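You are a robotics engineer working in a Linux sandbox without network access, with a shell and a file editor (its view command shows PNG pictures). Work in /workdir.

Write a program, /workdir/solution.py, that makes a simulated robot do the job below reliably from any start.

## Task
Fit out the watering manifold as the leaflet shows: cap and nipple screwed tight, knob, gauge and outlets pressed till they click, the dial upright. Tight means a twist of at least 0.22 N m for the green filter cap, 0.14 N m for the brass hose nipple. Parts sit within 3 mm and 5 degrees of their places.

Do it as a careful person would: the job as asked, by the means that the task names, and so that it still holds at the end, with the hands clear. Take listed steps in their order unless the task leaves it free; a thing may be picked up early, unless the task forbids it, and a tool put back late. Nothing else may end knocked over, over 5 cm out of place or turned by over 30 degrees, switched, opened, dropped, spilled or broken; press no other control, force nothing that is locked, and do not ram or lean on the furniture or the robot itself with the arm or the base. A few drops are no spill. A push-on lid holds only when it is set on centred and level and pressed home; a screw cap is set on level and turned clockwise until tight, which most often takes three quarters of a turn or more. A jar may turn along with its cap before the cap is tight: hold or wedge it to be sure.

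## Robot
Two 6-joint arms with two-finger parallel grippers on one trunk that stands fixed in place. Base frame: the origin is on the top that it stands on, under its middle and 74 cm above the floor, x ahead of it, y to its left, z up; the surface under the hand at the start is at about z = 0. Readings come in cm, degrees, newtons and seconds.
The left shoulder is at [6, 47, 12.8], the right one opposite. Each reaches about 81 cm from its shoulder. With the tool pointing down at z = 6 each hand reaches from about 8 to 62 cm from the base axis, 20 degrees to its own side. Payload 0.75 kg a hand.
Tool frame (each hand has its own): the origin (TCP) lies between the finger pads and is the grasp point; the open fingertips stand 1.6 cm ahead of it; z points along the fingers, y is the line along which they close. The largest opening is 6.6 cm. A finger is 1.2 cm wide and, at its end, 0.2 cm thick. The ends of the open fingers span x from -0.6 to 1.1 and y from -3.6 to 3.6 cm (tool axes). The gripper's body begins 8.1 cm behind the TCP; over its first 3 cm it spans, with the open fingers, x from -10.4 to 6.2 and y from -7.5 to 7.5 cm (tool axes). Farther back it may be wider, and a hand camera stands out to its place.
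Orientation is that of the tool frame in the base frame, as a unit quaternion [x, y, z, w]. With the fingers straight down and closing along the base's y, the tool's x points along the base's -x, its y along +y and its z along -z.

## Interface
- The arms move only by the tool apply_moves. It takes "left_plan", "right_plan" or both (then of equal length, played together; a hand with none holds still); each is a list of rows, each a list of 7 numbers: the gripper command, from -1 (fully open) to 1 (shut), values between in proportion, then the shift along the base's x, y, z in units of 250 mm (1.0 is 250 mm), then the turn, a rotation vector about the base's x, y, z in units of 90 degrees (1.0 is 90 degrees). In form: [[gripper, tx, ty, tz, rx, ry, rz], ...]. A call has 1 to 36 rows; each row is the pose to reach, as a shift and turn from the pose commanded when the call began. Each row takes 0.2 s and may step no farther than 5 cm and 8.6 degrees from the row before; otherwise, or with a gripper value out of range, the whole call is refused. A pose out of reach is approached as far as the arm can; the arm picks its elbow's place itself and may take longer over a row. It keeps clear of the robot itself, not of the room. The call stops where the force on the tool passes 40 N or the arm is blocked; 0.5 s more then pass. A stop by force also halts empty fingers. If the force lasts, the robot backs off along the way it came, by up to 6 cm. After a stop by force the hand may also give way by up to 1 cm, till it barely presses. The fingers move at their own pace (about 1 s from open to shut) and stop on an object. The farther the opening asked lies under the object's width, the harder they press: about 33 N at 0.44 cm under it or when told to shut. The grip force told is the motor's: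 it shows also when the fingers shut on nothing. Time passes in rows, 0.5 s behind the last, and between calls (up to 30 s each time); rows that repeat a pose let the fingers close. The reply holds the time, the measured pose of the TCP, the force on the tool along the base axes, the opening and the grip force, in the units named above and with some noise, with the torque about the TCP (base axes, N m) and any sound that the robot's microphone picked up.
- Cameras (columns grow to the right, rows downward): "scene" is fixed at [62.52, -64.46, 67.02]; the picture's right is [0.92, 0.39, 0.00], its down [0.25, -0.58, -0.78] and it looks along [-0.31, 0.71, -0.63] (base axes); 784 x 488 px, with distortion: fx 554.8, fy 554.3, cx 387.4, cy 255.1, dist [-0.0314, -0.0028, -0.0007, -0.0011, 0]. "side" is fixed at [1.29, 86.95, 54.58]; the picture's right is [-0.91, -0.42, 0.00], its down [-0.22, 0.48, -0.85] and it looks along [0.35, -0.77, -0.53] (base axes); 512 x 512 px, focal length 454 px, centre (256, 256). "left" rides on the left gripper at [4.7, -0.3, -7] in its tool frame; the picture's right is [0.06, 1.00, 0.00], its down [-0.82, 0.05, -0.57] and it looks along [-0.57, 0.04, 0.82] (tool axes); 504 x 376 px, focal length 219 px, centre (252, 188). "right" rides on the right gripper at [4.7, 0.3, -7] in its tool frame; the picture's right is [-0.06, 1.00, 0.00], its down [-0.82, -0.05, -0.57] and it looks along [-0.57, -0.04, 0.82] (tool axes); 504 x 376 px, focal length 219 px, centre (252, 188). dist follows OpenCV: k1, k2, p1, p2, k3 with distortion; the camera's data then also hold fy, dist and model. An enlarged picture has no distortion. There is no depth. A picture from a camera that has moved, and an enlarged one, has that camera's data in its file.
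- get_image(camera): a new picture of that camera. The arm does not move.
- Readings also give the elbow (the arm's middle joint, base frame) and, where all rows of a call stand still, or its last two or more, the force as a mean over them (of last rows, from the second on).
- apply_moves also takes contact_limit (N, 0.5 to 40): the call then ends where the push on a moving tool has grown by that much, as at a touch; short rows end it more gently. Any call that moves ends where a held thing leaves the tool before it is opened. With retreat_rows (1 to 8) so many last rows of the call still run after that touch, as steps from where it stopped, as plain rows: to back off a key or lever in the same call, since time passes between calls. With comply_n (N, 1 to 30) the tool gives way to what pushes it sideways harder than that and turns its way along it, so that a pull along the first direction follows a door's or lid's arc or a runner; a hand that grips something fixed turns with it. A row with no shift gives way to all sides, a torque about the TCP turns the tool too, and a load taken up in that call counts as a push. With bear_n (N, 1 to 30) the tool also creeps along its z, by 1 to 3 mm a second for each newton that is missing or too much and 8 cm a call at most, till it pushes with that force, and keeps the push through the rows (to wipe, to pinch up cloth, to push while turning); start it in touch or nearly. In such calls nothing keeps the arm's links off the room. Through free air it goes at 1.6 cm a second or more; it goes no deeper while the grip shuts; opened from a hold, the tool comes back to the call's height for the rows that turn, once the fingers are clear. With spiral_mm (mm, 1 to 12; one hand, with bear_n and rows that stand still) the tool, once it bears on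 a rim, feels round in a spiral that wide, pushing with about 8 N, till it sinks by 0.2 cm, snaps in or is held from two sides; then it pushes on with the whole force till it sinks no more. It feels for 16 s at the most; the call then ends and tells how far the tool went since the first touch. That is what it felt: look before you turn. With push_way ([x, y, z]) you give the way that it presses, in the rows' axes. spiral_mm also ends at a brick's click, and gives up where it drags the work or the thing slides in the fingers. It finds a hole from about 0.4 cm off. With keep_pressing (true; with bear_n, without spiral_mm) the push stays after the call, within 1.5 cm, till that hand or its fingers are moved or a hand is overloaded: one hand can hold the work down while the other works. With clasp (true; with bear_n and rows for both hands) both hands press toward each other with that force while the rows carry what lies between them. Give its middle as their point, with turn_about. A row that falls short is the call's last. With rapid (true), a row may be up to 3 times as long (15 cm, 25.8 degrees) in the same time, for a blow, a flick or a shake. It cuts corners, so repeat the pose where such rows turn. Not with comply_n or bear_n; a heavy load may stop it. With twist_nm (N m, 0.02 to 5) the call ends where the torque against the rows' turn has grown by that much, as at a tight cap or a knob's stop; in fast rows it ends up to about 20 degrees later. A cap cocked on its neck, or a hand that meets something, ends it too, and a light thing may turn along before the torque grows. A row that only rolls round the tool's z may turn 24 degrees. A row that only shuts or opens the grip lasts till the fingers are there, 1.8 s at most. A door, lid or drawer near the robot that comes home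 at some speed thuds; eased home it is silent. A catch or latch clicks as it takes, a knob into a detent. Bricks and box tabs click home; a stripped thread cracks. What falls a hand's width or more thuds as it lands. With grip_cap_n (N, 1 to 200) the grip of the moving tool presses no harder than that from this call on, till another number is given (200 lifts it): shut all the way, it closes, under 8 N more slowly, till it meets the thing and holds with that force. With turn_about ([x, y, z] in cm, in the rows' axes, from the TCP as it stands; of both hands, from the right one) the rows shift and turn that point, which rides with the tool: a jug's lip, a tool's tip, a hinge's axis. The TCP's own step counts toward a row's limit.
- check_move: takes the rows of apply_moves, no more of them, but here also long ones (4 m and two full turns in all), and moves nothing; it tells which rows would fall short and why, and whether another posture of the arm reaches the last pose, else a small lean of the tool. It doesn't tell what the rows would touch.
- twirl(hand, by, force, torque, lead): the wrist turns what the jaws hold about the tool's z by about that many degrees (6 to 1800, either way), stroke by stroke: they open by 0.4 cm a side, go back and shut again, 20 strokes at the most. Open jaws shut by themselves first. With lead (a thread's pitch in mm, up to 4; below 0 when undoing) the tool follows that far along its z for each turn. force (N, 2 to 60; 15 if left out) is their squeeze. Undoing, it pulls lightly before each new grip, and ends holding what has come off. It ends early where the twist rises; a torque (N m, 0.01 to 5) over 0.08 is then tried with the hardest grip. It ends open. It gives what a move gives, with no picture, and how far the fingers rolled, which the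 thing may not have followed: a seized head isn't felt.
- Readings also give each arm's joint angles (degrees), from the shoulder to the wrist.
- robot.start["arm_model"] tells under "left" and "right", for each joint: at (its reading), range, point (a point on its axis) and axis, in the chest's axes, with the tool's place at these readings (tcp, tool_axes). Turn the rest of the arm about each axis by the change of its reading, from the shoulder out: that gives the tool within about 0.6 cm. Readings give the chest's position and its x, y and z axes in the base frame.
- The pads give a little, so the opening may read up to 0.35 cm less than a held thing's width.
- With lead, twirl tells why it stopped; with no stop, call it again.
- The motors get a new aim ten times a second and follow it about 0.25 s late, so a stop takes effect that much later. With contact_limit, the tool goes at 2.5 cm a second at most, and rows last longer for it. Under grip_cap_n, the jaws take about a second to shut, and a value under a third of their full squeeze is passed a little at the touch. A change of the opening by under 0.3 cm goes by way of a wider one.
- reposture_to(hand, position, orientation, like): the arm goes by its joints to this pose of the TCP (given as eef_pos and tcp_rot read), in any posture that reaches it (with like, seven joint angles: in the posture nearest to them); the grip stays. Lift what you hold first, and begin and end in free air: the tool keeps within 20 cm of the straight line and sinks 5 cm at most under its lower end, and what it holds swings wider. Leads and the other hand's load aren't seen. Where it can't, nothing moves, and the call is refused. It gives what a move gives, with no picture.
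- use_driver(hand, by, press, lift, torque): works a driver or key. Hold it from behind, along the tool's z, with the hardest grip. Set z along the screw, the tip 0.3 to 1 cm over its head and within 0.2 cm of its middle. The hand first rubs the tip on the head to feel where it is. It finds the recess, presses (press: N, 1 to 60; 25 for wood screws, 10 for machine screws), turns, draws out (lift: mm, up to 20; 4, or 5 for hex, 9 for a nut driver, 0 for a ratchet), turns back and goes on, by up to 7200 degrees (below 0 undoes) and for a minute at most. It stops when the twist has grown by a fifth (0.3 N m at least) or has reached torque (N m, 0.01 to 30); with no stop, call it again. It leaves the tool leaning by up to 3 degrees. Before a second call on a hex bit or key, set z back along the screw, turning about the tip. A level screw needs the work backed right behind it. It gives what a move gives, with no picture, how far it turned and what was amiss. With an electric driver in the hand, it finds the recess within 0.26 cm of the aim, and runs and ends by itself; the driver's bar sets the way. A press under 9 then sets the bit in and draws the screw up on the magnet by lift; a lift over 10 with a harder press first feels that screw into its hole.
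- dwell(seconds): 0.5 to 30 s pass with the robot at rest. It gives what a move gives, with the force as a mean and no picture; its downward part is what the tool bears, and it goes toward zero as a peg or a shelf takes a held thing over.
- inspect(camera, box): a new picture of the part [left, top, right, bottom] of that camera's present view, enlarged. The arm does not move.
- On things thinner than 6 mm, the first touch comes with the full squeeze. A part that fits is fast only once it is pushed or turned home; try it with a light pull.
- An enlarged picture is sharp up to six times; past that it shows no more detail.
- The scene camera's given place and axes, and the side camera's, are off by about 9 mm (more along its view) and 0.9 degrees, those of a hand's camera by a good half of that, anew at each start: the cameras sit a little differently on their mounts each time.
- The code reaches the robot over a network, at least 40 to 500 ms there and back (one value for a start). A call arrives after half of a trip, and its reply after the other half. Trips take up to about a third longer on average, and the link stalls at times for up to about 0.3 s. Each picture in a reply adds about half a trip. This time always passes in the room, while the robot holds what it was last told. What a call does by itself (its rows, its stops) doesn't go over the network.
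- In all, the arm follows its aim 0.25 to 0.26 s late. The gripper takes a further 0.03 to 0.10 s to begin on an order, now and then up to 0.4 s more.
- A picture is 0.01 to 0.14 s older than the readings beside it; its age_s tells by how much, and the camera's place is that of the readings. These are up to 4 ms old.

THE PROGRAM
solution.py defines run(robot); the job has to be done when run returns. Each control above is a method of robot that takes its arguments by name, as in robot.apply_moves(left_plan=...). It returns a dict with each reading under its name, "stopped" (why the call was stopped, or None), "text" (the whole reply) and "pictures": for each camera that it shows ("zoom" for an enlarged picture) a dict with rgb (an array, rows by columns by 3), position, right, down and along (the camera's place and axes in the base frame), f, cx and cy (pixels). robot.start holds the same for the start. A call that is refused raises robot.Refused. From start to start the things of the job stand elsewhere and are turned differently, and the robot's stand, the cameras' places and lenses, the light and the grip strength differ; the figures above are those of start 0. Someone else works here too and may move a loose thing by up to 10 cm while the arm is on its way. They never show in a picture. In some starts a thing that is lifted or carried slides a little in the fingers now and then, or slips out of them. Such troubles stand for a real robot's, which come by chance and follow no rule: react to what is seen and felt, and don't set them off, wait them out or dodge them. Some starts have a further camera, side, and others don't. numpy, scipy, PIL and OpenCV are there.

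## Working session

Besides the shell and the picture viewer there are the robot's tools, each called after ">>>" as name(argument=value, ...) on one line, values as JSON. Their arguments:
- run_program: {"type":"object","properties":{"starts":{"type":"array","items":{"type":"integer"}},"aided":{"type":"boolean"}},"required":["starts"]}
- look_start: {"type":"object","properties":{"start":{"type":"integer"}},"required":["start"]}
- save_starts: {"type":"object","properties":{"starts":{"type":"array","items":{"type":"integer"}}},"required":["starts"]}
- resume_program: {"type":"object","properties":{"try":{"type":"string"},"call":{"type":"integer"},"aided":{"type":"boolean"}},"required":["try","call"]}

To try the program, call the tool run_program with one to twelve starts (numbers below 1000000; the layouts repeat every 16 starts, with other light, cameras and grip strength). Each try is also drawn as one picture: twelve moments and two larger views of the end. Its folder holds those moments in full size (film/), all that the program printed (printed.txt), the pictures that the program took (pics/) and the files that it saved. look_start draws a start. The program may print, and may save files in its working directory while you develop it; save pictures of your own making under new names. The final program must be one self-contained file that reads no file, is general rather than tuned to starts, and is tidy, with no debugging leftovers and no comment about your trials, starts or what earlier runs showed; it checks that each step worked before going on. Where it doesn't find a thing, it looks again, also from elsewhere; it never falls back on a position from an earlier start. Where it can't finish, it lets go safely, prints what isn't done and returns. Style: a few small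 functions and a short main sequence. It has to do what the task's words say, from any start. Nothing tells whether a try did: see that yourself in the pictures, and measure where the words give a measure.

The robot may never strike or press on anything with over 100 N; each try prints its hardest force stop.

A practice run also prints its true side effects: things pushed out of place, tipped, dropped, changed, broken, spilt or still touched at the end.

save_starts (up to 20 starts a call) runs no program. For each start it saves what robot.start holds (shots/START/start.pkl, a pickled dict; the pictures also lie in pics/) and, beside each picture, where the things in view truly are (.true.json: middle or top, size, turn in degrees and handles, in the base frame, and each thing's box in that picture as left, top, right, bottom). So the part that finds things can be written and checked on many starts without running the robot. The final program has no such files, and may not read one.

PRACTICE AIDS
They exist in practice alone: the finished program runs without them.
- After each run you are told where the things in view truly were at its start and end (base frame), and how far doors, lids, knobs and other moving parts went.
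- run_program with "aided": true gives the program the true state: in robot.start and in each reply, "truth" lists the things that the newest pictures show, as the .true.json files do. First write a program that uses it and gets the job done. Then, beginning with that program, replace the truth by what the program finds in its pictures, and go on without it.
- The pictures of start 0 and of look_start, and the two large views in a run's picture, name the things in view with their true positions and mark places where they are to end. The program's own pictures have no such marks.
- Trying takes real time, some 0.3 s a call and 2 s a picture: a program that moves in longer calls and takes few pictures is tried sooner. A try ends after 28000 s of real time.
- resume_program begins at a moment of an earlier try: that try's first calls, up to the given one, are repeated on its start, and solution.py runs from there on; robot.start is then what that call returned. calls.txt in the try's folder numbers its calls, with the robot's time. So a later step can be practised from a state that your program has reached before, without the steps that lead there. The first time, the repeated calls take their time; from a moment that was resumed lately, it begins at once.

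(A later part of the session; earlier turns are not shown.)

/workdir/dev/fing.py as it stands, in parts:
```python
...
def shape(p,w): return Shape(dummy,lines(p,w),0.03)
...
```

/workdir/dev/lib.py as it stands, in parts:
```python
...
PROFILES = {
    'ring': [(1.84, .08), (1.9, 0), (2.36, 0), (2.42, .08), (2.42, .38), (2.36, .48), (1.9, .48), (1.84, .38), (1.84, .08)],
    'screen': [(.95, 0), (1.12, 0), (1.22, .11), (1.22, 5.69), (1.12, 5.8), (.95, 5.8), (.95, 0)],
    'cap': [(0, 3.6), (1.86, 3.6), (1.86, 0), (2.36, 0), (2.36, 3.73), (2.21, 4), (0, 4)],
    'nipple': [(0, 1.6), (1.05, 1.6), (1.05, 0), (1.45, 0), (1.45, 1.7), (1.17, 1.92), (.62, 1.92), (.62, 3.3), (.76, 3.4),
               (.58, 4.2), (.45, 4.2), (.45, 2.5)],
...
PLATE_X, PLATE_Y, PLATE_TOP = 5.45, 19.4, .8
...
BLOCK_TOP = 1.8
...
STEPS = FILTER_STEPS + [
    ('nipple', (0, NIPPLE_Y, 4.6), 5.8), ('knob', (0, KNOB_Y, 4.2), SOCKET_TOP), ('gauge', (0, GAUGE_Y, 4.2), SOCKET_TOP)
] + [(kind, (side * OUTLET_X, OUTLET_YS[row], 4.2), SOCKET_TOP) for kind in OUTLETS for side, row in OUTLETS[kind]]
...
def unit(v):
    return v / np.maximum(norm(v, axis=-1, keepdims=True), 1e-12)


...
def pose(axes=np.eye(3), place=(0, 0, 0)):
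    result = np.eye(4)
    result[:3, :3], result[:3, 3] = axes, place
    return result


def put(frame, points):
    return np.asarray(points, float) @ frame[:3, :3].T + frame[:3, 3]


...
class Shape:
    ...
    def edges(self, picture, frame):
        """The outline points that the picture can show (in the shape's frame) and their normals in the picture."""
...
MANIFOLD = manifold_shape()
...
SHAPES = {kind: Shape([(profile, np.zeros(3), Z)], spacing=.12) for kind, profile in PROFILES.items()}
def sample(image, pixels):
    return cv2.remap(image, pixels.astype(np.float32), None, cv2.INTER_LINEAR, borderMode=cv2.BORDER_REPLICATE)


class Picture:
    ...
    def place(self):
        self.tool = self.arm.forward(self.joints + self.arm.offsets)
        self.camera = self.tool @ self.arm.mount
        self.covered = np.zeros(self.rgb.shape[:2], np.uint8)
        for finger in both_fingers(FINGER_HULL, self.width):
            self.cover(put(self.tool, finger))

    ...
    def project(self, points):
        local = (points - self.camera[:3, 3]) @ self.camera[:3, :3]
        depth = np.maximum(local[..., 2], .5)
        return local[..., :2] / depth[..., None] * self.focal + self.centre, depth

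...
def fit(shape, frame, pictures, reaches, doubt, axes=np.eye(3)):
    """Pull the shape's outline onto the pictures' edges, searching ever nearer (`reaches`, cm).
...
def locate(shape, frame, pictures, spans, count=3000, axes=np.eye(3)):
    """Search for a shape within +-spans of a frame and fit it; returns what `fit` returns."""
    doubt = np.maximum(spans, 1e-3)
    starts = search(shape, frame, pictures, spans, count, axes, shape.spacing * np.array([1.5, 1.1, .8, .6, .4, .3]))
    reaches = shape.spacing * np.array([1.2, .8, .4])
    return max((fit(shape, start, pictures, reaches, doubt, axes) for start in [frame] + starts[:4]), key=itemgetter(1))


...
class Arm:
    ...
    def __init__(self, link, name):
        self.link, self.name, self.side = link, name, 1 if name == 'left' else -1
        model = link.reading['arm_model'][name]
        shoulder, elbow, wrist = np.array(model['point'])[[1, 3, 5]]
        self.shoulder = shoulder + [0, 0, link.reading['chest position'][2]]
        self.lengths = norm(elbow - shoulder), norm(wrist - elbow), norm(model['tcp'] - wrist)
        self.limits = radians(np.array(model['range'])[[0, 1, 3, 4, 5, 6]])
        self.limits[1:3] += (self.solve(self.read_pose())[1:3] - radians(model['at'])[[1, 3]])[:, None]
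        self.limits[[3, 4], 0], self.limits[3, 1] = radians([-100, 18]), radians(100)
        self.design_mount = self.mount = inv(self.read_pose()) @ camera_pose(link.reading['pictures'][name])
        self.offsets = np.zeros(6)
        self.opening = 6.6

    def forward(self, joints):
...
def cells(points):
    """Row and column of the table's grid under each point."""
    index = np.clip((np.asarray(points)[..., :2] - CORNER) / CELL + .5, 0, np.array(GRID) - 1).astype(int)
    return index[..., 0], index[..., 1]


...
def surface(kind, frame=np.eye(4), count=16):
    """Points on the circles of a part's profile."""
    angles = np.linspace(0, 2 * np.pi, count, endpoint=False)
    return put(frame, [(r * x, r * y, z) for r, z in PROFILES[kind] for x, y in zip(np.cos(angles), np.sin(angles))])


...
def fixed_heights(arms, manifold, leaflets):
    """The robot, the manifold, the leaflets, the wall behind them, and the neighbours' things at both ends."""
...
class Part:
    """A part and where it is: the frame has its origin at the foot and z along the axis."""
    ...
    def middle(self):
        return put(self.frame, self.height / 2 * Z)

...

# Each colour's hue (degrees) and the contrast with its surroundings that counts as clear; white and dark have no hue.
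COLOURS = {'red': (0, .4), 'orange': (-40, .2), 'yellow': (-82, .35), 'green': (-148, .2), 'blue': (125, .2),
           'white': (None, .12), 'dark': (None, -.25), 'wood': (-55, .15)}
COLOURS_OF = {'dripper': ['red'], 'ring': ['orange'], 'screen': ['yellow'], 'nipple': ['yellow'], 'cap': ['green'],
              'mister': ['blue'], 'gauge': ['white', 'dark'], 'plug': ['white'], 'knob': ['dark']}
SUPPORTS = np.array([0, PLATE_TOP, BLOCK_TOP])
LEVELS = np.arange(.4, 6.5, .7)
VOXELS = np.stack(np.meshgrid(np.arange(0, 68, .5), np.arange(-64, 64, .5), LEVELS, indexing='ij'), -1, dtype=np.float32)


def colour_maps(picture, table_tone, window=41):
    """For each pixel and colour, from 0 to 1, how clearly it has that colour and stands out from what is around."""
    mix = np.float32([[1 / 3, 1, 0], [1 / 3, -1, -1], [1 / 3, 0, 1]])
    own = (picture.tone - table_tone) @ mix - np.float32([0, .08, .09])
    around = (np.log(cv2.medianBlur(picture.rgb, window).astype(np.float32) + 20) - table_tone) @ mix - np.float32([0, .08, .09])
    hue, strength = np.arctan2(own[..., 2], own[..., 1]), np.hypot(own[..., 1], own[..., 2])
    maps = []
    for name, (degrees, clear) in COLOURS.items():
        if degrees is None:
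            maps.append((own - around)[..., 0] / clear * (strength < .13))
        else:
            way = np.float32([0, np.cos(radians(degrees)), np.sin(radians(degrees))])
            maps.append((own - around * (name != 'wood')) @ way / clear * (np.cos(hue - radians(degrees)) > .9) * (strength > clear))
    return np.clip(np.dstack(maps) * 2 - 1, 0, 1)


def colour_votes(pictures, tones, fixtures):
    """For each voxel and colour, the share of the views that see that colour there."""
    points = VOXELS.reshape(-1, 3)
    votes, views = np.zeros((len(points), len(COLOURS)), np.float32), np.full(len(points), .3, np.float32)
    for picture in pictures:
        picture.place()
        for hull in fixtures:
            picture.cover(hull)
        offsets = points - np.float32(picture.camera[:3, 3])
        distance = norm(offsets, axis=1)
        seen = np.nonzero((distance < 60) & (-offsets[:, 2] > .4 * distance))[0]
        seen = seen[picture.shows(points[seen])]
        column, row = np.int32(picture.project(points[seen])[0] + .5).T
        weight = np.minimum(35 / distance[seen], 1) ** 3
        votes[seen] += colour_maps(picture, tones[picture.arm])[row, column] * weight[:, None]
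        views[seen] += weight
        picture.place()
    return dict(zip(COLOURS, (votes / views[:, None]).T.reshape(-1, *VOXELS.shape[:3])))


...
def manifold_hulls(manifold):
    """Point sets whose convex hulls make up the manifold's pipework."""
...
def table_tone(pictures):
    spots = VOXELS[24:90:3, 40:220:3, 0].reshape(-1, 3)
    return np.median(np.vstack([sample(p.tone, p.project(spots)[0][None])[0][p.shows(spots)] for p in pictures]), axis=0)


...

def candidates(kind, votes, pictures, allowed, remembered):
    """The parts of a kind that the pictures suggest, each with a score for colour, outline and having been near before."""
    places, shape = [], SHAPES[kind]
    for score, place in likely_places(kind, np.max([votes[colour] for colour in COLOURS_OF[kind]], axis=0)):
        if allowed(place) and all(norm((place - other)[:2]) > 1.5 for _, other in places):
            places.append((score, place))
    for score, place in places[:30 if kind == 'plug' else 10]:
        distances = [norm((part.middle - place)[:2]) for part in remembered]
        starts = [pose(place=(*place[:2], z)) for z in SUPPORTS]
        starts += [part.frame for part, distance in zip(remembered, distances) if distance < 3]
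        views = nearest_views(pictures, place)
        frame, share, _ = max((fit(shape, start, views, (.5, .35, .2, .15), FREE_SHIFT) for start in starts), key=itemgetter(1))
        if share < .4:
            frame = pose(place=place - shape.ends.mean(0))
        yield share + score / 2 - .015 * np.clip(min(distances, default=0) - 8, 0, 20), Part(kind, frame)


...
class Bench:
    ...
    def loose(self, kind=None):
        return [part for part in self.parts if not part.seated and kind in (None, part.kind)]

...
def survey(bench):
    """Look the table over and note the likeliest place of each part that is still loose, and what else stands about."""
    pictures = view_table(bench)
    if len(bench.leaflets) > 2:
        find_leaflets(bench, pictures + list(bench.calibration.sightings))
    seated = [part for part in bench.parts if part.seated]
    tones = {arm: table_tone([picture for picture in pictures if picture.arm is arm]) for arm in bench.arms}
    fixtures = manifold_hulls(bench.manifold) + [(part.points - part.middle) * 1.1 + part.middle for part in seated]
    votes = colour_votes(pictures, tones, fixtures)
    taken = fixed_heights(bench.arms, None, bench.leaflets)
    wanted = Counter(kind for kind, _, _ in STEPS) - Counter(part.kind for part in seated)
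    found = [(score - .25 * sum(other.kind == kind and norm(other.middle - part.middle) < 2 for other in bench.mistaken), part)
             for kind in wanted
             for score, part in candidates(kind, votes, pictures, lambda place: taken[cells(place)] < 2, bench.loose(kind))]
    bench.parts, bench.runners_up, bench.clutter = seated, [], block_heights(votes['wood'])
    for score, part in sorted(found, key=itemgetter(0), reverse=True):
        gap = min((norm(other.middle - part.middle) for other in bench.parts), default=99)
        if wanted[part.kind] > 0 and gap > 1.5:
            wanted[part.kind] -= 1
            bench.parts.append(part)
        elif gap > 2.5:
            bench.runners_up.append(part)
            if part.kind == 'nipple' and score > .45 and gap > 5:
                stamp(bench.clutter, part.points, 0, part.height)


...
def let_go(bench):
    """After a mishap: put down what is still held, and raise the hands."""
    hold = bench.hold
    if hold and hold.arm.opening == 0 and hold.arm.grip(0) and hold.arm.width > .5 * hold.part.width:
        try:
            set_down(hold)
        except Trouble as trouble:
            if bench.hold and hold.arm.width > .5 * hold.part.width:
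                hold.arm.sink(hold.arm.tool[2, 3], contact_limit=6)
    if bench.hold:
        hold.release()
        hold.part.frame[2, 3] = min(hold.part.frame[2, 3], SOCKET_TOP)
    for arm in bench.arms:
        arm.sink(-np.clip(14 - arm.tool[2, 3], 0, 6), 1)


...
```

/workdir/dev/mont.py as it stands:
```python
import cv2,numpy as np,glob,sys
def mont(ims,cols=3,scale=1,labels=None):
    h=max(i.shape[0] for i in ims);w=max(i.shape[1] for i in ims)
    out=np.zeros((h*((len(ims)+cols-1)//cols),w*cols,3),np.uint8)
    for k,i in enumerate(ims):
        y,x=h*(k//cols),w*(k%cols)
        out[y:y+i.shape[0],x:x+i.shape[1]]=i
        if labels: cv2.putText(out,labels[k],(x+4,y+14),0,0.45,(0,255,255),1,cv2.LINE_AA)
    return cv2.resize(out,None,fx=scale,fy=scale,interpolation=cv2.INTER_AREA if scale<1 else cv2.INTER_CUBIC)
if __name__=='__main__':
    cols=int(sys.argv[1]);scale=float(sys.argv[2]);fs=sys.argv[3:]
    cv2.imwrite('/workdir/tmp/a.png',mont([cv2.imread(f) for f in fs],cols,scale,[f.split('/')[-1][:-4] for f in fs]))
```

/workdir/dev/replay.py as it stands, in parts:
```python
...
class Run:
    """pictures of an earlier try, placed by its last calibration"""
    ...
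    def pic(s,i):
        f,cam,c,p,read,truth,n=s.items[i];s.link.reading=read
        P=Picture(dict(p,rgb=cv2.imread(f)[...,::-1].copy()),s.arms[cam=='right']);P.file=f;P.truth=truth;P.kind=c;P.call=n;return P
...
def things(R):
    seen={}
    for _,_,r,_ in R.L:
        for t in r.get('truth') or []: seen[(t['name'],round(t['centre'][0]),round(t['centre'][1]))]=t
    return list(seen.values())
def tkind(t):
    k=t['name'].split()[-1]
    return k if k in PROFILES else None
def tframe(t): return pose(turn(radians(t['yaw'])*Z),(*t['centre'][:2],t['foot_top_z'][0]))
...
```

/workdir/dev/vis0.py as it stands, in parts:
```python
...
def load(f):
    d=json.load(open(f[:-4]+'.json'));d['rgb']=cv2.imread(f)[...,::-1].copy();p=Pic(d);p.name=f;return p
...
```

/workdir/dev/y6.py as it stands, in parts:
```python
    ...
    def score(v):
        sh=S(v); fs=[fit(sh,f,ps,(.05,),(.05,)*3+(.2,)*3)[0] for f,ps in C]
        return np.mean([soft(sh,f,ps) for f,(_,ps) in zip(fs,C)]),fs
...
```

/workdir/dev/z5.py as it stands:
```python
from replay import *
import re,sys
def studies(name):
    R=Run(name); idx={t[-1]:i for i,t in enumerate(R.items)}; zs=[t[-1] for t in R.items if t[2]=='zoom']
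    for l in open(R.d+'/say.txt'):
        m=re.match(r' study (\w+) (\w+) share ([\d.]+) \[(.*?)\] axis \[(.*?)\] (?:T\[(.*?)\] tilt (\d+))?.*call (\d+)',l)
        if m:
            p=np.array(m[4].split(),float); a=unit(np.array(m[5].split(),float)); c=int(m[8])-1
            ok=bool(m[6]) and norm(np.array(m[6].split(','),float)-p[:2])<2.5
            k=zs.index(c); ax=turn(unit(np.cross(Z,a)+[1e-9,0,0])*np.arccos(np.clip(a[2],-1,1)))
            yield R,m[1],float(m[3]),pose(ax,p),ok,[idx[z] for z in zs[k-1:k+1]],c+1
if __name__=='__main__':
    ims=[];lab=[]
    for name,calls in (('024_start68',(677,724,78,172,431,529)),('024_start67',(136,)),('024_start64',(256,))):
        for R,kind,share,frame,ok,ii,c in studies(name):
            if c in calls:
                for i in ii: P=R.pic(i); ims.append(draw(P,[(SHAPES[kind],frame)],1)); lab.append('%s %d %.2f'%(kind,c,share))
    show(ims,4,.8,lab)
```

View /workdir/tmp/a.png

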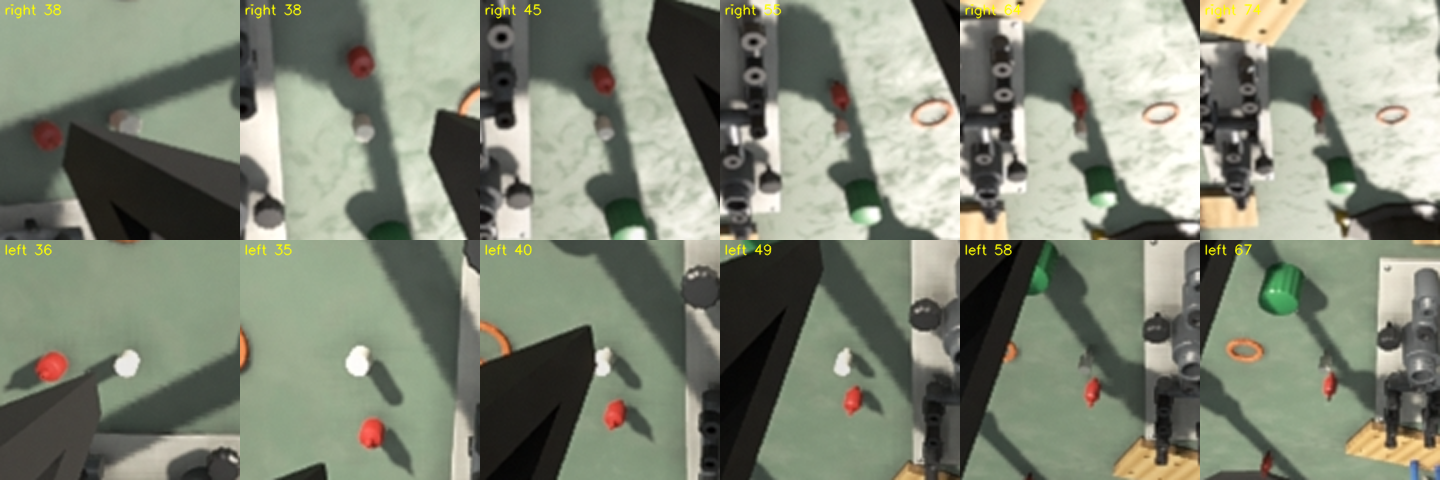

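```bash
cd /workdir/dev; cat > q3.py <<'E'
from z5 import *
import sys
out=[]
mix = np.float32([[1 / 3, 1, 0], [1 / 3, -1, -1], [1 / 3, 0, 1]])
for d in sorted(glob.glob('/workdir/runs/024*'))[int(sys.argv[1])::2]:
    tones=None
    for R,kind,share,frame,ok,ii,c in studies(d):
        if tones is None:
            W=[R.pic(i) for i,t in enumerate(R.items) if t[2]!='zoom' and 33<t[-1]<90]
            tones={a:table_tone([p for p in W if p.arm is a]) for a in R.arms}
        row=[]
        for i in ii:
            P=R.pic(i);P.blockers=[(MANIFOLD,R.cal.manifold)]
            f,s,_=fit(SHAPES[kind],frame,[P],(.5,.35,.2,.1,.05),(.02,)*3+(.4,)*3)
            f2,s2,_=locate(SHAPES[kind],frame,[P],(.02,.02,.001,.7,.7,.2),1000)
            pts,nr=SHAPES[kind].edges(P,f2)
            if len(pts)<10: row.append((0,0,np.zeros(3)));continue
            m=np.zeros(P.rgb.shape[:2],np.uint8);cv2.fillConvexPoly(m,cv2.convexHull(np.int32(P.project(surface(kind,f2))[0])),1)
            if kind=='ring':
                px=P.project(put(f2,[(2.13*np.cos(a),2.13*np.sin(a),.48) for a in np.arange(0,6.28,.05)]))[0];t=sample(P.tone,px[None])[0]
            else:
                m=cv2.erode(m,np.ones((7,7)));t=P.tone[(m>0)&(P.covered==0)]
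            own=(t-tones[P.arm])@mix-np.float32([0,.08,.09])
            row.append((s,s2,np.median(own,0) if len(own) else np.zeros(3)))
        out.append((kind,ok,d[-2:],c,share,row))
pickle.dump(out,open('/workdir/tmp/q3_%s.pkl'%sys.argv[1],'wb'))
E
(python3 q3.py 0 & python3 q3.py 1; wait); python3 - <<'E'
import pickle,numpy as np
np.set_printoptions(precision=2,suppress=True)
O=sum((pickle.load(open('/workdir/tmp/q3_%d.pkl'%i,'rb')) for i in (0,1)),[])
for kind in sorted({o[0] for o in O}):
    T=[o for o in O if o[0]==kind and o[1]]
    A=np.array([(o[4],np.mean([r[0] for r in o[5]]),np.mean([r[1] for r in o[5]])) for o in T])
    C=np.array([r[2] for o in T for r in o[5]]);h=np.degrees(np.arctan2(C[:,2],C[:,1]));s=np.hypot(C[:,1],C[:,2])
    print(kind,len(T),'share min/10%',A.min(0),np.percentile(A,10,axis=0),'bright',np.percentile(C[:,0],[0,10,50,90,100]),'hue',np.percentile(h,[0,10,50,90,100]).round(),'sat',np.percentile(s,[0,10,50,90,100]))
    for o in O:
        if o[0]==kind and not o[1]: print('    false',o[2],o[3],o[4],['%.2f b%.2f h%.0f s%.2f'%(r[1],r[2][0],np.degrees(np.arctan2(r[2][2],r[2][1])),np.hypot(*r[2][1:])) for r in o[5]])
E
```

```text
cap 18 share min/10% [0.55 0.74 0.76] [0.57 0.75 0.77] bright [-0.92 -0.75 -0.51 -0.28 -0.19] hue [-152. -150. -148. -144. -143.] sat [0.39 0.47 0.53 0.61 0.74]
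    false 77 195 0.77 ['0.86 b-0.43 h-145 s0.45', '0.94 b-0.35 h-146 s0.47']
dripper 35 share min/10% [0.68 0.84 0.85] [0.69 0.85 0.86] bright [-1.03 -0.72 -0.61 -0.5  -0.38] hue [-9. -8. -6. -5. -4.] sat [0.6  0.68 0.76 0.8  0.82]
gauge 12 share min/10% [0.68 0.83 0.85] [0.74 0.83 0.86] bright [-0.39 -0.19  0.19  0.37  0.44] hue [-148. -125.  -53.   -8.   44.] sat [0.01 0.02 0.03 0.07 0.07]
knob 13 share min/10% [0.58 0.65 0.69] [0.61 0.65 0.7 ] bright [-0.82 -0.75 -0.64 -0.51 -0.3 ] hue [-179. -166.   24.  116.  164.] sat [0.   0.01 0.02 0.03 0.05]
mister 33 share min/10% [0.64 0.77 0.77] [0.67 0.83 0.84] bright [-0.73 -0.62 -0.48 -0.39 -0.35] hue [121. 126. 131. 134. 136.] sat [0.26 0.32 0.38 0.42 0.46]
nipple 36 share min/10% [0.52 0.59 0.68] [0.57 0.69 0.74] bright [-0.89 -0.74 -0.6  -0.47 -0.27] hue [-83. -79. -76. -72. 169.] sat [0.01 0.7  0.75 0.78 0.81]
    false 68 480 0.33 ['0.29 b-0.50 h-145 s0.10', '0.37 b-0.11 h-140 s0.10']
    false 68 486 0.32 ['0.27 b-0.76 h-129 s0.08', '0.35 b-0.53 h-90 s0.12']
    false 68 529 0.6 ['0.56 b-0.98 h90 s0.05', '0.72 b-0.60 h-71 s0.79']
    false 68 538 0.61 ['0.59 b-0.84 h88 s0.06', '0.56 b-0.21 h95 s0.07']
    false 68 547 0.64 ['0.77 b-0.95 h87 s0.04', '0.67 b-0.93 h91 s0.05']
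    false 68 554 0.64 ['0.85 b-0.48 h82 s0.06', '1.00 b-0.54 h83 s0.06']
    false 68 563 0.77 ['0.81 b-0.72 h91 s0.07', '0.80 b-0.27 h91 s0.07']
    false 68 578 0.69 ['0.74 b-0.44 h-74 s0.75', '0.65 b-0.24 h91 s0.06']
    false 69 206 0.39 ['0.78 b-0.72 h-75 s0.76', '0.00 b-0.25 h-142 s0.11']
plug 22 share min/10% [0.7  0.74 0.83] [0.71 0.88 0.91] bright [-0.31 -0.18 -0.06  0.23  0.53] hue [-145. -117.  -87.  -65.  -46.] sat [0.02 0.03 0.04 0.06 0.08]
    false 68 677 0.61 ['0.62 b-0.32 h99 s0.03', '0.62 b-0.65 h98 s0.04']
    false 68 683 0.72 ['0.68 b-1.03 h-38 s0.06', '0.81 b-0.67 h104 s0.05']
    false 68 689 0.63 ['0.81 b-0.60 h108 s0.06', '0.55 b-1.09 h62 s0.02']
    false 68 698 0.74 ['1.00 b-1.04 h108 s0.04', '0.00 b0.00 h0 s0.00']
    false 68 712 0.67 ['0.68 b-1.21 h107 s0.05', '0.62 b-1.10 h133 s0.04']
    false 68 718 0.72 ['0.78 b-0.95 h119 s0.06', '0.63 b-1.25 h108 s0.04']
    false 68 724 0.83 ['0.82 b-1.08 h112 s0.04', '0.00 b0.00 h0 s0.00']
    false 68 737 0.8 ['0.00 b0.00 h0 s0.00', '0.76 b-1.13 h80 s0.02']
    false 68 743 0.79 ['0.77 b-1.18 h-4 s0.02', '0.86 b-0.25 h110 s0.08']
    false 68 749 0.69 ['0.00 b0.00 h0 s0.00', '0.66 b-1.27 h111 s0.04']
    false 68 755 0.72 ['0.69 b-0.24 h105 s0.07', '0.81 b-1.04 h108 s0.07']
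    false 68 761 0.73 ['1.00 b-0.83 h124 s0.07', '0.00 b0.00 h0 s0.00']
    false 68 767 0.83 ['0.85 b-0.76 h114 s0.07', '0.00 b0.00 h0 s0.00']
    false 68 773 0.71 ['0.77 b-0.31 h108 s0.07', '0.69 b-1.31 h111 s0.03']
    false 68 779 0.72 ['0.88 b-0.38 h107 s0.05', '0.69 b-1.23 h110 s0.04']
    false 68 785 0.78 ['0.68 b-0.42 h77 s0.05', '0.67 b-0.95 h137 s0.08']
    false 68 791 0.72 ['0.66 b-1.20 h110 s0.05', '0.84 b-0.77 h110 s0.06']
    false 68 797 0.8 ['0.83 b-0.54 h100 s0.06', '0.71 b-0.74 h112 s0.07']
ring 14 share min/10% [0.57 0.66 0.84] [0.68 0.82 0.85] bright [-0.43 -0.38 -0.22 -0.01  0.09] hue [-43. -42. -40. -38. -33.] sat [0.62 0.69 0.77 0.82 0.84]
    false 68 83 0.31 ['0.46 b-0.89 h116 s0.09', '0.25 b-0.13 h-48 s0.18']
    false 68 87 0.51 ['0.75 b-1.29 h-31 s0.32', '0.38 b-0.71 h-159 s0.11']
    false 68 92 0.32 ['0.56 b-0.32 h-52 s0.29', '0.19 b0.23 h-47 s0.20']
    false 68 98 0.33 ['0.64 b-0.38 h-52 s0.28', '0.19 b0.21 h-54 s0.27']
    false 68 142 0.31 ['0.57 b0.01 h-68 s0.20', '0.15 b-0.06 h-120 s0.08']
    false 65 87 0.16 ['0.12 b-0.29 h-128 s0.09', '0.28 b-0.30 h-129 s0.10']
    false 77 79 0.45 ['0.92 b-0.05 h-39 s0.79', '0.00 b-0.17 h-142 s0.12']
    false 77 83 0.33 ['0.57 b-0.27 h-48 s0.13', '0.23 b-0.36 h-135 s0.11']
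    false 77 87 0.34 ['0.17 b-0.41 h-126 s0.11', '0.57 b-0.65 h-29 s0.29']
    false 77 91 0.23 ['0.27 b-0.41 h-25 s0.28', '0.24 b-0.37 h-102 s0.10']
    false 77 97 0.33 ['0.59 b-0.43 h-41 s0.17', '0.19 b-0.51 h-113 s0.10']
screen 12 share min/10% [0.7  0.86 0.93] [0.7  0.94 0.95] bright [-0.96 -0.58 -0.42 -0.29 -0.23] hue [-84. -84. -82. -81. -80.] sat [0.72 0.78 0.97 1.05 1.11]
    false 68 172 0.53 ['0.54 b-0.82 h-82 s0.81', '0.48 b-0.80 h-155 s0.07']
```

```bash
cd /workdir/dev; cat > sv.py <<'E'
from replay import *
import re
def surveys(d):
    """yields (R, pictures, truth things at that time, leaflets) for each survey of a run"""
    R=Run(d); its=[(i,t) for i,t in enumerate(R.items)]
    runs=[];cur=[]
    for i,t in its:
        if t[2]!='zoom' and abs(t[4][t[1]+'_eef_pos'][2]-27.5)<3 and t[-1]>25: cur.append(i)
        else:
            if len(cur)>=18: runs.append(cur[-18:])
            cur=[]
    if len(cur)>=18: runs.append(cur[-18:])
    for run in runs:
        P=[R.pic(i) for i in run]; seen={}
        for p in P:
            for t in p.truth or []: seen[(t['name'],round(t['centre'][0]),round(t['centre'][1]))]=t
        yield R,P,list(seen.values())
def leaflets(T):
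    lf=[t for t in T if t['name']=='manifold leaflet'][0]['centre']
    return [pose(place=(lf[0]-9.65,lf[1],0)),pose(place=(lf[0]-9.65,-68,0))]
ALL=sorted(glob.glob('/workdir/runs/01[789]_*')+glob.glob('/workdir/runs/024_*'))
if __name__=='__main__':
    for d in ALL:
        print(d[-11:],[(len(P),P[0].call,sum(bool(tkind(t)) for t in T)) for R,P,T in surveys(d)],flush=True)
E
time python3 sv.py
```

```text
017_start20 []
017_start27 []
017_start32 []
017_start33 []
017_start34 []
017_start35 []
017_start37 []
017_start38 []
017_start39 []
017_start40 []
017_start41 []
017_start42 []
018_start15 []
018_start28 []
018_start29 []
018_start46 []
/019_start0 [(18, 37, 14)]
019_start10 [(18, 37, 14)]
019_start13 [(18, 37, 14)]
/019_start2 [(18, 37, 14)]
/019_start5 [(18, 37, 14)]
/019_start7 [(18, 37, 14)]
024_start64 [(18, 37, 14), (18, 258, 14)]
024_start65 [(18, 37, 14), (18, 89, 14), (18, 292, 14)]
024_start66 [(18, 37, 14)]
024_start67 [(18, 37, 14), (18, 138, 14)]
024_start68 [(18, 37, 14), (18, 100, 14), (18, 174, 14), (18, 317, 14), (18, 433, 14), (18, 488, 14)]
024_start69 [(18, 37, 14), (18, 209, 14)]
024_start70 [(18, 37, 14)]
024_start71 [(18, 37, 14)]
024_start72 [(18, 37, 14)]
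024_start74 [(18, 37, 14)]
024_start75 [(18, 37, 14), (18, 249, 14)]
024_start77 [(18, 37, 14), (18, 99, 14), (18, 233, 14)]
real	0m11.529s
user	0m10.402s
sys	0m0.981s
```

```bash
cd /workdir/dev; cat > q4.py <<'E'
from sv import *
import lib,sys
MIX=np.float32([[1 / 3, 1, 0], [1 / 3, -1, -1], [1 / 3, 0, 1]])
def cmaps(picture, table_tone, window=41):
    own = (picture.tone - table_tone) @ MIX - np.float32([0, .08, .09])
    around = (np.log(cv2.medianBlur(picture.rgb, window).astype(np.float32) + 20) - table_tone) @ MIX - np.float32([0, .08, .09])
    s=np.hypot(own[...,1],own[...,2]); d=own-around
    warm=(d[...,1]*.75-d[...,2]*.0)  # toward red-green positive
    toward=(d[...,1]*.08+d[...,2]*.09)/.12
    small = (np.log(cv2.medianBlur(picture.rgb, 21).astype(np.float32) + 20) - table_tone) @ MIX - np.float32([0, .08, .09]); d2=own-small
    toward2=(d2[...,1]*.08+d2[...,2]*.09)/.12
    maps=[d[...,0]/.12*(s<.13), (d[...,0]/.12*.7+toward/.1*.7)*(s<.1), np.maximum(d[...,0]/.12,toward/.08*(own[...,0]>-.55))*(s<.1),
          d2[...,0]/.12*(s<.13),np.maximum(d2[...,0]/.12,toward2/.08*(own[...,0]>-.55))*(s<.1)]
    return np.clip(np.dstack(maps)*2-1,0,1)
lib.colour_maps=cmaps; lib.COLOURS={k:0 for k in range(5)}
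out=[]
for d in ALL[16:][int(sys.argv[1])::2]:
    for R,P,T in surveys(d):
        tones={arm:table_tone([p for p in P if p.arm is arm]) for arm in R.arms}
        votes=colour_votes(P,tones,manifold_hulls(R.cal.manifold))
        taken=fixed_heights(R.arms,R.cal.manifold,leaflets(T))
        out.append((d[-11:],P[0].call,{k:v.astype(np.float16) for k,v in votes.items()},taken,[t['centre'] for t in T if tkind(t)=='plug']))
pickle.dump(out,open('/workdir/tmp/q4_%s.pkl'%sys.argv[1],'wb'))
E
time (python3 q4.py 0 & python3 q4.py 1; wait)
cat > q5.py <<'E'
from sv import *
O=sum((pickle.load(open('/workdir/tmp/q4_%d.pkl'%i,'rb')) for i in (0,1)),[])
reach = np.hypot(*np.mgrid[-6:7, -6:7]) / 2
def old(v,k=.5):
    stencil = np.float32(reach <= .8); rim=np.float32(abs(reach-1.7)<.5)
    return cv2.filter2D(v**2,-1,stencil/stencil.sum()-k*rim/rim.sum())
def blob(v,k=.7,p=2):
    stencil = np.float32(reach <= .8); c=cv2.filter2D(v**p,-1,stencil/stencil.sum())
    rim=np.uint8(abs(reach-2.2)<.3)
    return c-k*cv2.dilate(c,rim)
def peaks(score,taken):
    top = score.max(2); pk = np.argwhere((top == cv2.dilate(top, np.ones((7, 7)))) & (top > .02)); out=[]
    for i,j in pk:
        near = np.s_[max(i - 5, 0):i + 6, max(j - 5, 0):j + 6]; w = np.maximum(score[near] - .6 * top[i, j], 0)[..., None]
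        pl=(VOXELS[near]*w).sum((0,1,2))/w.sum()
        if taken[cells(pl)]<max(2,pl[2]): out.append((top[i,j],pl))
    return sorted(out,key=lambda x:-x[0])
for m in range(5):
  for nm,f in (('old',old),('old1',lambda v:old(v,1)),('blob.5',lambda v:blob(v,.5)),('blob.8',lambda v:blob(v,.8)),('blob1p1',lambda v:blob(v,.8,1))):
    ranks=[]
    for d,c,V,taken,T in O:
        pk=peaks(f(V[m].astype(np.float32)),taken)
        for t in T: ranks.append(next((k for k,(s,p) in enumerate(pk) if norm(p[:2]-t[:2])<1.6),999))
    print(m,nm,'worst',sorted(ranks)[-12:],'median',np.median(ranks))
E
python3 q5.py
```

```text
Traceback (most recent call last):
  File "/workdir/dev/q4.py", line 21, in <module>
    taken=fixed_heights(R.arms,R.cal.manifold,leaflets(T))
                                              ~~~~~~~~^^^
  File "/workdir/dev/sv.py", line 19, in leaflets
    lf=[t for t in T if t['name']=='manifold leaflet'][0]['centre']
       ~~~~~~~~~~~~~~~~~~~~~~~~~~~~~~~~~~~~~~~~~~~~~~~^^^
IndexError: list index out of range
Traceback (most recent call last):
  File "/workdir/dev/q4.py", line 21, in <module>
    taken=fixed_heights(R.arms,R.cal.manifold,leaflets(T))
                                              ~~~~~~~~^^^
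  File "/workdir/dev/sv.py", line 19, in leaflets
    lf=[t for t in T if t['name']=='manifold leaflet'][0]['centre']
       ~~~~~~~~~~~~~~~~~~~~~~~~~~~~~~~~~~~~~~~~~~~~~~~^^^
IndexError: list index out of range

real	0m9.115s
user	0m12.609s
sys	0m1.309s
Traceback (most recent call last):
  File "/workdir/dev/q5.py", line 2, in <module>
    O=sum((pickle.load(open('/workdir/tmp/q4_%d.pkl'%i,'rb')) for i in (0,1)),[])
  File "/workdir/dev/q5.py", line 2, in <genexpr>
    O=sum((pickle.load(open('/workdir/tmp/q4_%d.pkl'%i,'rb')) for i in (0,1)),[])
                       ~~~~^^^^^^^^^^^^^^^^^^^^^^^^^^^^^^^^^
FileNotFoundError: [Errno 2] No such file or directory: '/workdir/tmp/q4_0.pkl'
```

```bash
cd /workdir/dev; sed -i 's/leaflets(T))$/leaflets(things(R)))/' q4.py; time (python3 q4.py 0 & python3 q4.py 1; wait); python3 q5.py
```

```text
0 old worst [10, 10, 14, 16, 17, 25, 39, 46, 47, 48, 51, 57] median 1.0
0 old1 worst [1, 1, 1, 2, 3, 4, 36, 38, 44, 48, 48, 52] median 1.0
0 blob.5 worst [2, 2, 2, 2, 2, 2, 20, 28, 32, 44, 44, 46] median 1.0
0 blob.8 worst [1, 1, 1, 1, 2, 2, 4, 5, 11, 15, 24, 25] median 1.0
0 blob1p1 worst [1, 1, 1, 2, 2, 2, 2, 4, 5, 7, 7, 7] median 1.0
1 old worst [6, 7, 8, 9, 15, 16, 28, 28, 29, 30, 37, 37] median 1.0
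1 old1 worst [1, 1, 1, 1, 2, 2, 21, 25, 29, 30, 33, 34] median 0.5
1 blob.5 worst [2, 2, 2, 2, 2, 2, 13, 16, 21, 26, 28, 33] median 0.5
1 blob.8 worst [1, 1, 1, 1, 1, 2, 4, 5, 6, 6, 8, 10] median 0.5
1 blob1p1 worst [1, 1, 1, 1, 1, 1, 2, 2, 2, 2, 3, 4] median 0.5
2 old worst [6, 8, 8, 8, 9, 14, 16, 20, 24, 26, 29, 33] median 1.0
2 old1 worst [1, 1, 1, 1, 2, 2, 4, 4, 4, 9, 15, 21] median 1.0
2 blob.5 worst [1, 1, 2, 2, 2, 2, 2, 2, 3, 5, 12, 12] median 1.0
2 blob.8 worst [1, 1, 1, 1, 1, 2, 2, 2, 2, 2, 2, 3] median 1.0
2 blob1p1 worst [1, 1, 1, 1, 1, 1, 1, 1, 1, 2, 2, 3] median 0.5
3 old worst [1, 2, 2, 2, 4, 4, 7, 8, 17, 18, 21, 23] median 1.0
3 old1 worst [1, 1, 1, 1, 1, 1, 3, 5, 12, 13, 13, 14] median 1.0
3 blob.5 worst [1, 1, 1, 1, 1, 1, 1, 2, 7, 8, 8, 14] median 1.0
3 blob.8 worst [1, 1, 1, 1, 1, 1, 1, 1, 3, 4, 5, 5] median 0.5
3 blob1p1 worst [1, 1, 1, 1, 1, 1, 1, 1, 2, 2, 3, 4] median 0.5
4 old worst [2, 2, 2, 2, 2, 3, 3, 4, 6, 8, 9, 9] median 1.0
4 old1 worst [1, 1, 1, 1, 1, 1, 1, 2, 3, 4, 5, 7] median 0.5
4 blob.5 worst [1, 1, 1, 1, 1, 1, 1, 1, 1, 2, 2, 3] median 0.5
4 blob.8 worst [1, 1, 1, 1, 1, 1, 1, 1, 1, 1, 1, 2] median 0.5
4 blob1p1 worst [1, 1, 1, 1, 1, 1, 1, 1, 1, 1, 1, 1] median 0.5
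real	0m58.630s
user	1m48.040s
sys	0m1.643s
```

```bash
cd /workdir/dev; python3 - <<'E'
import re
p='src/h_survey.py'; s=open(p).read()
a=s.index("# Each colour's hue"); b=s.index("def colour_votes")
s=s[:a]+'''# Each colour's hue (degrees) and the contrast with its surroundings that counts as clear; white and dark have no hue.
COLOURS = {'red': (0, .4), 'orange': (-40, .2), 'yellow': (-82, .35), 'green': (-148, .2), 'blue': (125, .2),
           'white': (None, .12), 'dark': (None, -.25), 'wood': (-55, .15)}
COLOURS_OF = {'dripper': ['red'], 'ring': ['orange'], 'screen': ['yellow'], 'nipple': ['yellow'], 'cap': ['green'],
              'mister': ['blue'], 'gauge': ['white', 'dark'], 'plug': ['white'], 'knob': ['dark']}
BRIGHTNESS = {'gauge': (-9, 9), 'plug': (-.5, 9), 'knob': (-9, -.15)}  # of the parts that have no hue, against the table
TABLE_TINT = np.float32([0, -.08, -.09])
SUPPORTS = np.array([0, PLATE_TOP, BLOCK_TOP])
LEVELS = np.arange(.4, 6.5, .7)
VOXELS = np.stack(np.meshgrid(np.arange(0, 68, .5), np.arange(-64, 64, .5), LEVELS, indexing='ij'), -1, dtype=np.float32)


def tints(tone, arm):
    """Brightness against the table, redness and blueness; the table's known tint takes out the camera's colour cast."""
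    return (tone - arm.table_tone) @ np.float32([[1 / 3, 1, 0], [1 / 3, -1, -1], [1 / 3, 0, 1]]) + TABLE_TINT


def strength(tint):
    return np.hypot(tint[..., 1], tint[..., 2])


def hue_axis(colour):
    return np.float32([0, np.cos(radians(COLOURS[colour][0])), np.sin(radians(COLOURS[colour][0]))])


def has_hue(tint, colour):
    return tint @ hue_axis(colour) > .9 * np.maximum(strength(tint), COLOURS[colour][1])


def colour_maps(picture):
    """For each pixel and colour, from 0 to 1, how clearly it has that colour and stands out from what is around."""
    own = tints(picture.tone, picture.arm)
    contrast = own - tints(np.log(cv2.medianBlur(picture.rgb, 41).astype(np.float32) + 20), picture.arm)
    maps = {}
    for name, (degrees, clear) in COLOURS.items():
        if degrees is None:
            maps[name] = contrast[..., 0] / clear * (strength(own) < .12)
        else:
            maps[name] = (own if name == 'wood' else contrast) @ hue_axis(name) / clear * has_hue(own, name)
    in_shade = contrast @ unit(-TABLE_TINT) / .08 * (own[..., 0] > BRIGHTNESS['plug'][0]) * (strength(own) < .1)
    maps['white'] = np.maximum(maps['white'], in_shade)
    return np.clip(np.dstack(list(maps.values())) * 2 - 1, 0, 1)


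'''+s[b:]
s=s.replace("def colour_votes(pictures, tones, fixtures):","def colour_votes(pictures, fixtures):").replace("colour_maps(picture, tones[picture.arm])","colour_maps(picture)")
a=s.index("    reach = np.hypot(*np.mgrid[-6:7"); b=s.index("    top = score.max(2)")
s=s[:a]+'''    reach = np.hypot(*np.mgrid[-7:8, -7:8]) / 2
    stencil = np.float32((reach <= radius) & (reach >= (kind == 'ring') * 1.8))
    if kind in BRIGHTNESS:
        score = cv2.filter2D(votes, -1, stencil / stencil.sum())
        score = 1.5 * (score - .8 * cv2.dilate(score, np.uint8(abs(reach - radius - 1.4) < .3)))
    else:
        rim = np.float32((abs(reach - radius - .9) < .5) | (reach < (kind == 'ring') * 1.2))
        score = cv2.filter2D(votes ** 2, -1, stencil / stencil.sum() - .5 * rim / rim.sum())
'''+s[b:]
s=s.replace("places[:30 if kind == 'plug' else 10]","places[:10]")
open(p,'w').write(s)
p='src/i_bench.py'; s=open(p).read()
s=s.replace("""    tones = {arm: table_tone([picture for picture in pictures if picture.arm is arm]) for arm in bench.arms}
""","""    for arm in bench.arms:
        arm.table_tone = table_tone([picture for picture in pictures if picture.arm is arm])
""").replace("colour_votes(pictures, tones, fixtures)","colour_votes(pictures, fixtures)")
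s=s.replace("taken = fixed_heights(bench.arms, None, bench.leaflets)","taken = fixed_heights(bench.arms, bench.manifold, bench.leaflets)")
s=s.replace("""             for score, part in candidates(kind, votes, pictures, lambda place: taken[cells(place)] < 2, bench.loose(kind))]""","""             for score, part in candidates(kind, votes, pictures, taken, bench.loose(kind))]""")
open(p,'w').write(s)
p='src/h_survey.py'; s=open(p).read()
s=s.replace("def candidates(kind, votes, pictures, allowed, remembered):","def candidates(kind, votes, pictures, taken, remembered):")
s=s.replace("if allowed(place) and all(","if taken[cells(place)] < max(place[2], 2) and all(")
open(p,'w').write(s)
p='src/c_arm.py'; s=open(p).read()
s=s.replace("        self.opening = 6.6\n","        self.opening, self.table_tone = 6.6, None\n")
open(p,'w').write(s)
E
./build.sh; cat > q6.py <<'E'
from sv import *
import lib,sys
out=[]
for d in ALL[16:][int(sys.argv[1])::2]:
    for R,P,T in surveys(d):
        t0=time.time()
        for arm in R.arms: arm.table_tone=table_tone([p for p in P if p.arm is arm])
        M=R.cal.manifold
        seats=[(k,put(M,pl)) for k,pl,_ in STEPS]
        parts=[Part(tkind(t),tframe(t)) for t in T if tkind(t)]
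        seated=[p for p in parts if any(k==p.kind and norm(s-p.frame[:3,3])<1.6 for k,s in seats)]
        for p in seated: p.frame=pose(place=min((s for k,s in seats if k==p.kind),key=lambda s:norm(s-p.frame[:3,3])))
        votes=colour_votes(P,manifold_hulls(M)+[(p.points-p.middle)*1.1+p.middle for p in seated])
        taken=fixed_heights(R.arms,M,leaflets(things(R)))
        line=[]
        for kind in PROFILES:
            true=[p for p in parts if p.kind==kind and p not in seated]
            if not true: continue
            C=list(candidates(kind,votes,P,taken,[]))
            near=lambda c,ps:[p for p in ps if norm((c.middle-p.middle)[:2])<3]
            ts=[max([s for s,c in C if near(c,[p])],default=-1) for p in true]
            fs=max([(s,c.middle[:2].round(),[p.kind for p in near(c,parts)]) for s,c in C if not near(c,true)],default=(0,),key=itemgetter(0))
            out.append((kind,min(ts),fs[0]))
            if min(ts)-fs[0]<.2: line.append('%s %.2f vs %.2f %s'%(kind,min(ts),fs[0],fs[1:]))
        print(d[-11:],P[0].call,'%.0fs'%(time.time()-t0),'; '.join(line),flush=True)
pickle.dump(out,open('/workdir/tmp/q6_%s.pkl'%sys.argv[1],'wb'))
E
time (python3 q6.py 0 & python3 q6.py 1; wait)
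```

```text
1617 ../solution.py
/019_start0 37 18s 
019_start10 37 19s nipple 0.75 vs 0.60 (array([ 7., 34.]), ['screen'])
019_start13 37 16s screen 0.94 vs 0.78 (array([28., 12.]), ['nipple'])
/019_start2 37 18s nipple 0.67 vs 0.71 (array([46., 23.]), ['screen']); gauge 0.94 vs 0.75 (array([58., 44.]), ['knob'])
/019_start5 37 13s 
/019_start7 37 17s nipple 0.84 vs 0.67 (array([44.,  8.]), ['screen'])
024_start64 37 16s 
024_start65 37 18s screen 0.92 vs 0.73 (array([24., 34.]), ['nipple'])
024_start64 258 13s 
024_start65 89 17s 
024_start66 37 19s nipple 0.76 vs 0.68 (array([47., 23.]), ['screen']); gauge 0.92 vs 0.76 (array([58., 44.]), ['knob'])
024_start65 292 13s 
024_start68 37 18s nipple 0.64 vs 0.68 (array([61., 26.]), ['screen'])
024_start67 37 13s screen 0.92 vs 0.74 (array([43., -7.]), ['nipple'])
024_start67 138 10s 
024_start68 100 12s nipple 0.64 vs 0.65 (array([60., 26.]), ['screen'])
024_start68 174 14s nipple 0.68 vs 0.66 (array([60., 26.]), ['screen']); plug 1.00 vs 0.84 (array([ 3., 39.]), [])
024_start69 37 17s nipple 0.72 vs 0.67 (array([46., 17.]), ['screen']); knob 0.60 vs 0.46 (array([22., 12.]), ['gauge'])
024_start68 317 13s 
024_start69 209 13s knob 0.64 vs 0.55 (array([56., 30.]), [])
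024_start68 433 14s 
024_start71 37 19s screen 0.92 vs 0.73 (array([50., -6.]), ['nipple']); nipple 0.82 vs 0.71 (array([44.,  8.]), ['screen'])
024_start68 488 13s 
024_start74 37 19s nipple 0.71 vs 0.65 (array([ 7., 35.]), ['screen'])
024_start70 37 20s screen 0.84 vs 0.69 (array([19., 27.]), ['nipple']); nipple 0.91 vs 0.72 (array([ 29., -18.]), ['screen']); gauge 0.80 vs 0.67 (array([28., 33.]), ['knob'])
024_start77 37 16s 
024_start72 37 18s screen 0.90 vs 0.77 (array([32., -2.]), ['nipple'])
024_start77 99 16s screen 0.93 vs 0.82 (array([28., 12.]), ['nipple'])
024_start75 37 16s nipple 0.83 vs 0.71 (array([47., 32.]), ['screen'])
024_start77 233 14s 
024_start75 249 10s 
real	4m9.612s
user	8m6.062s
sys	0m1.317s
```

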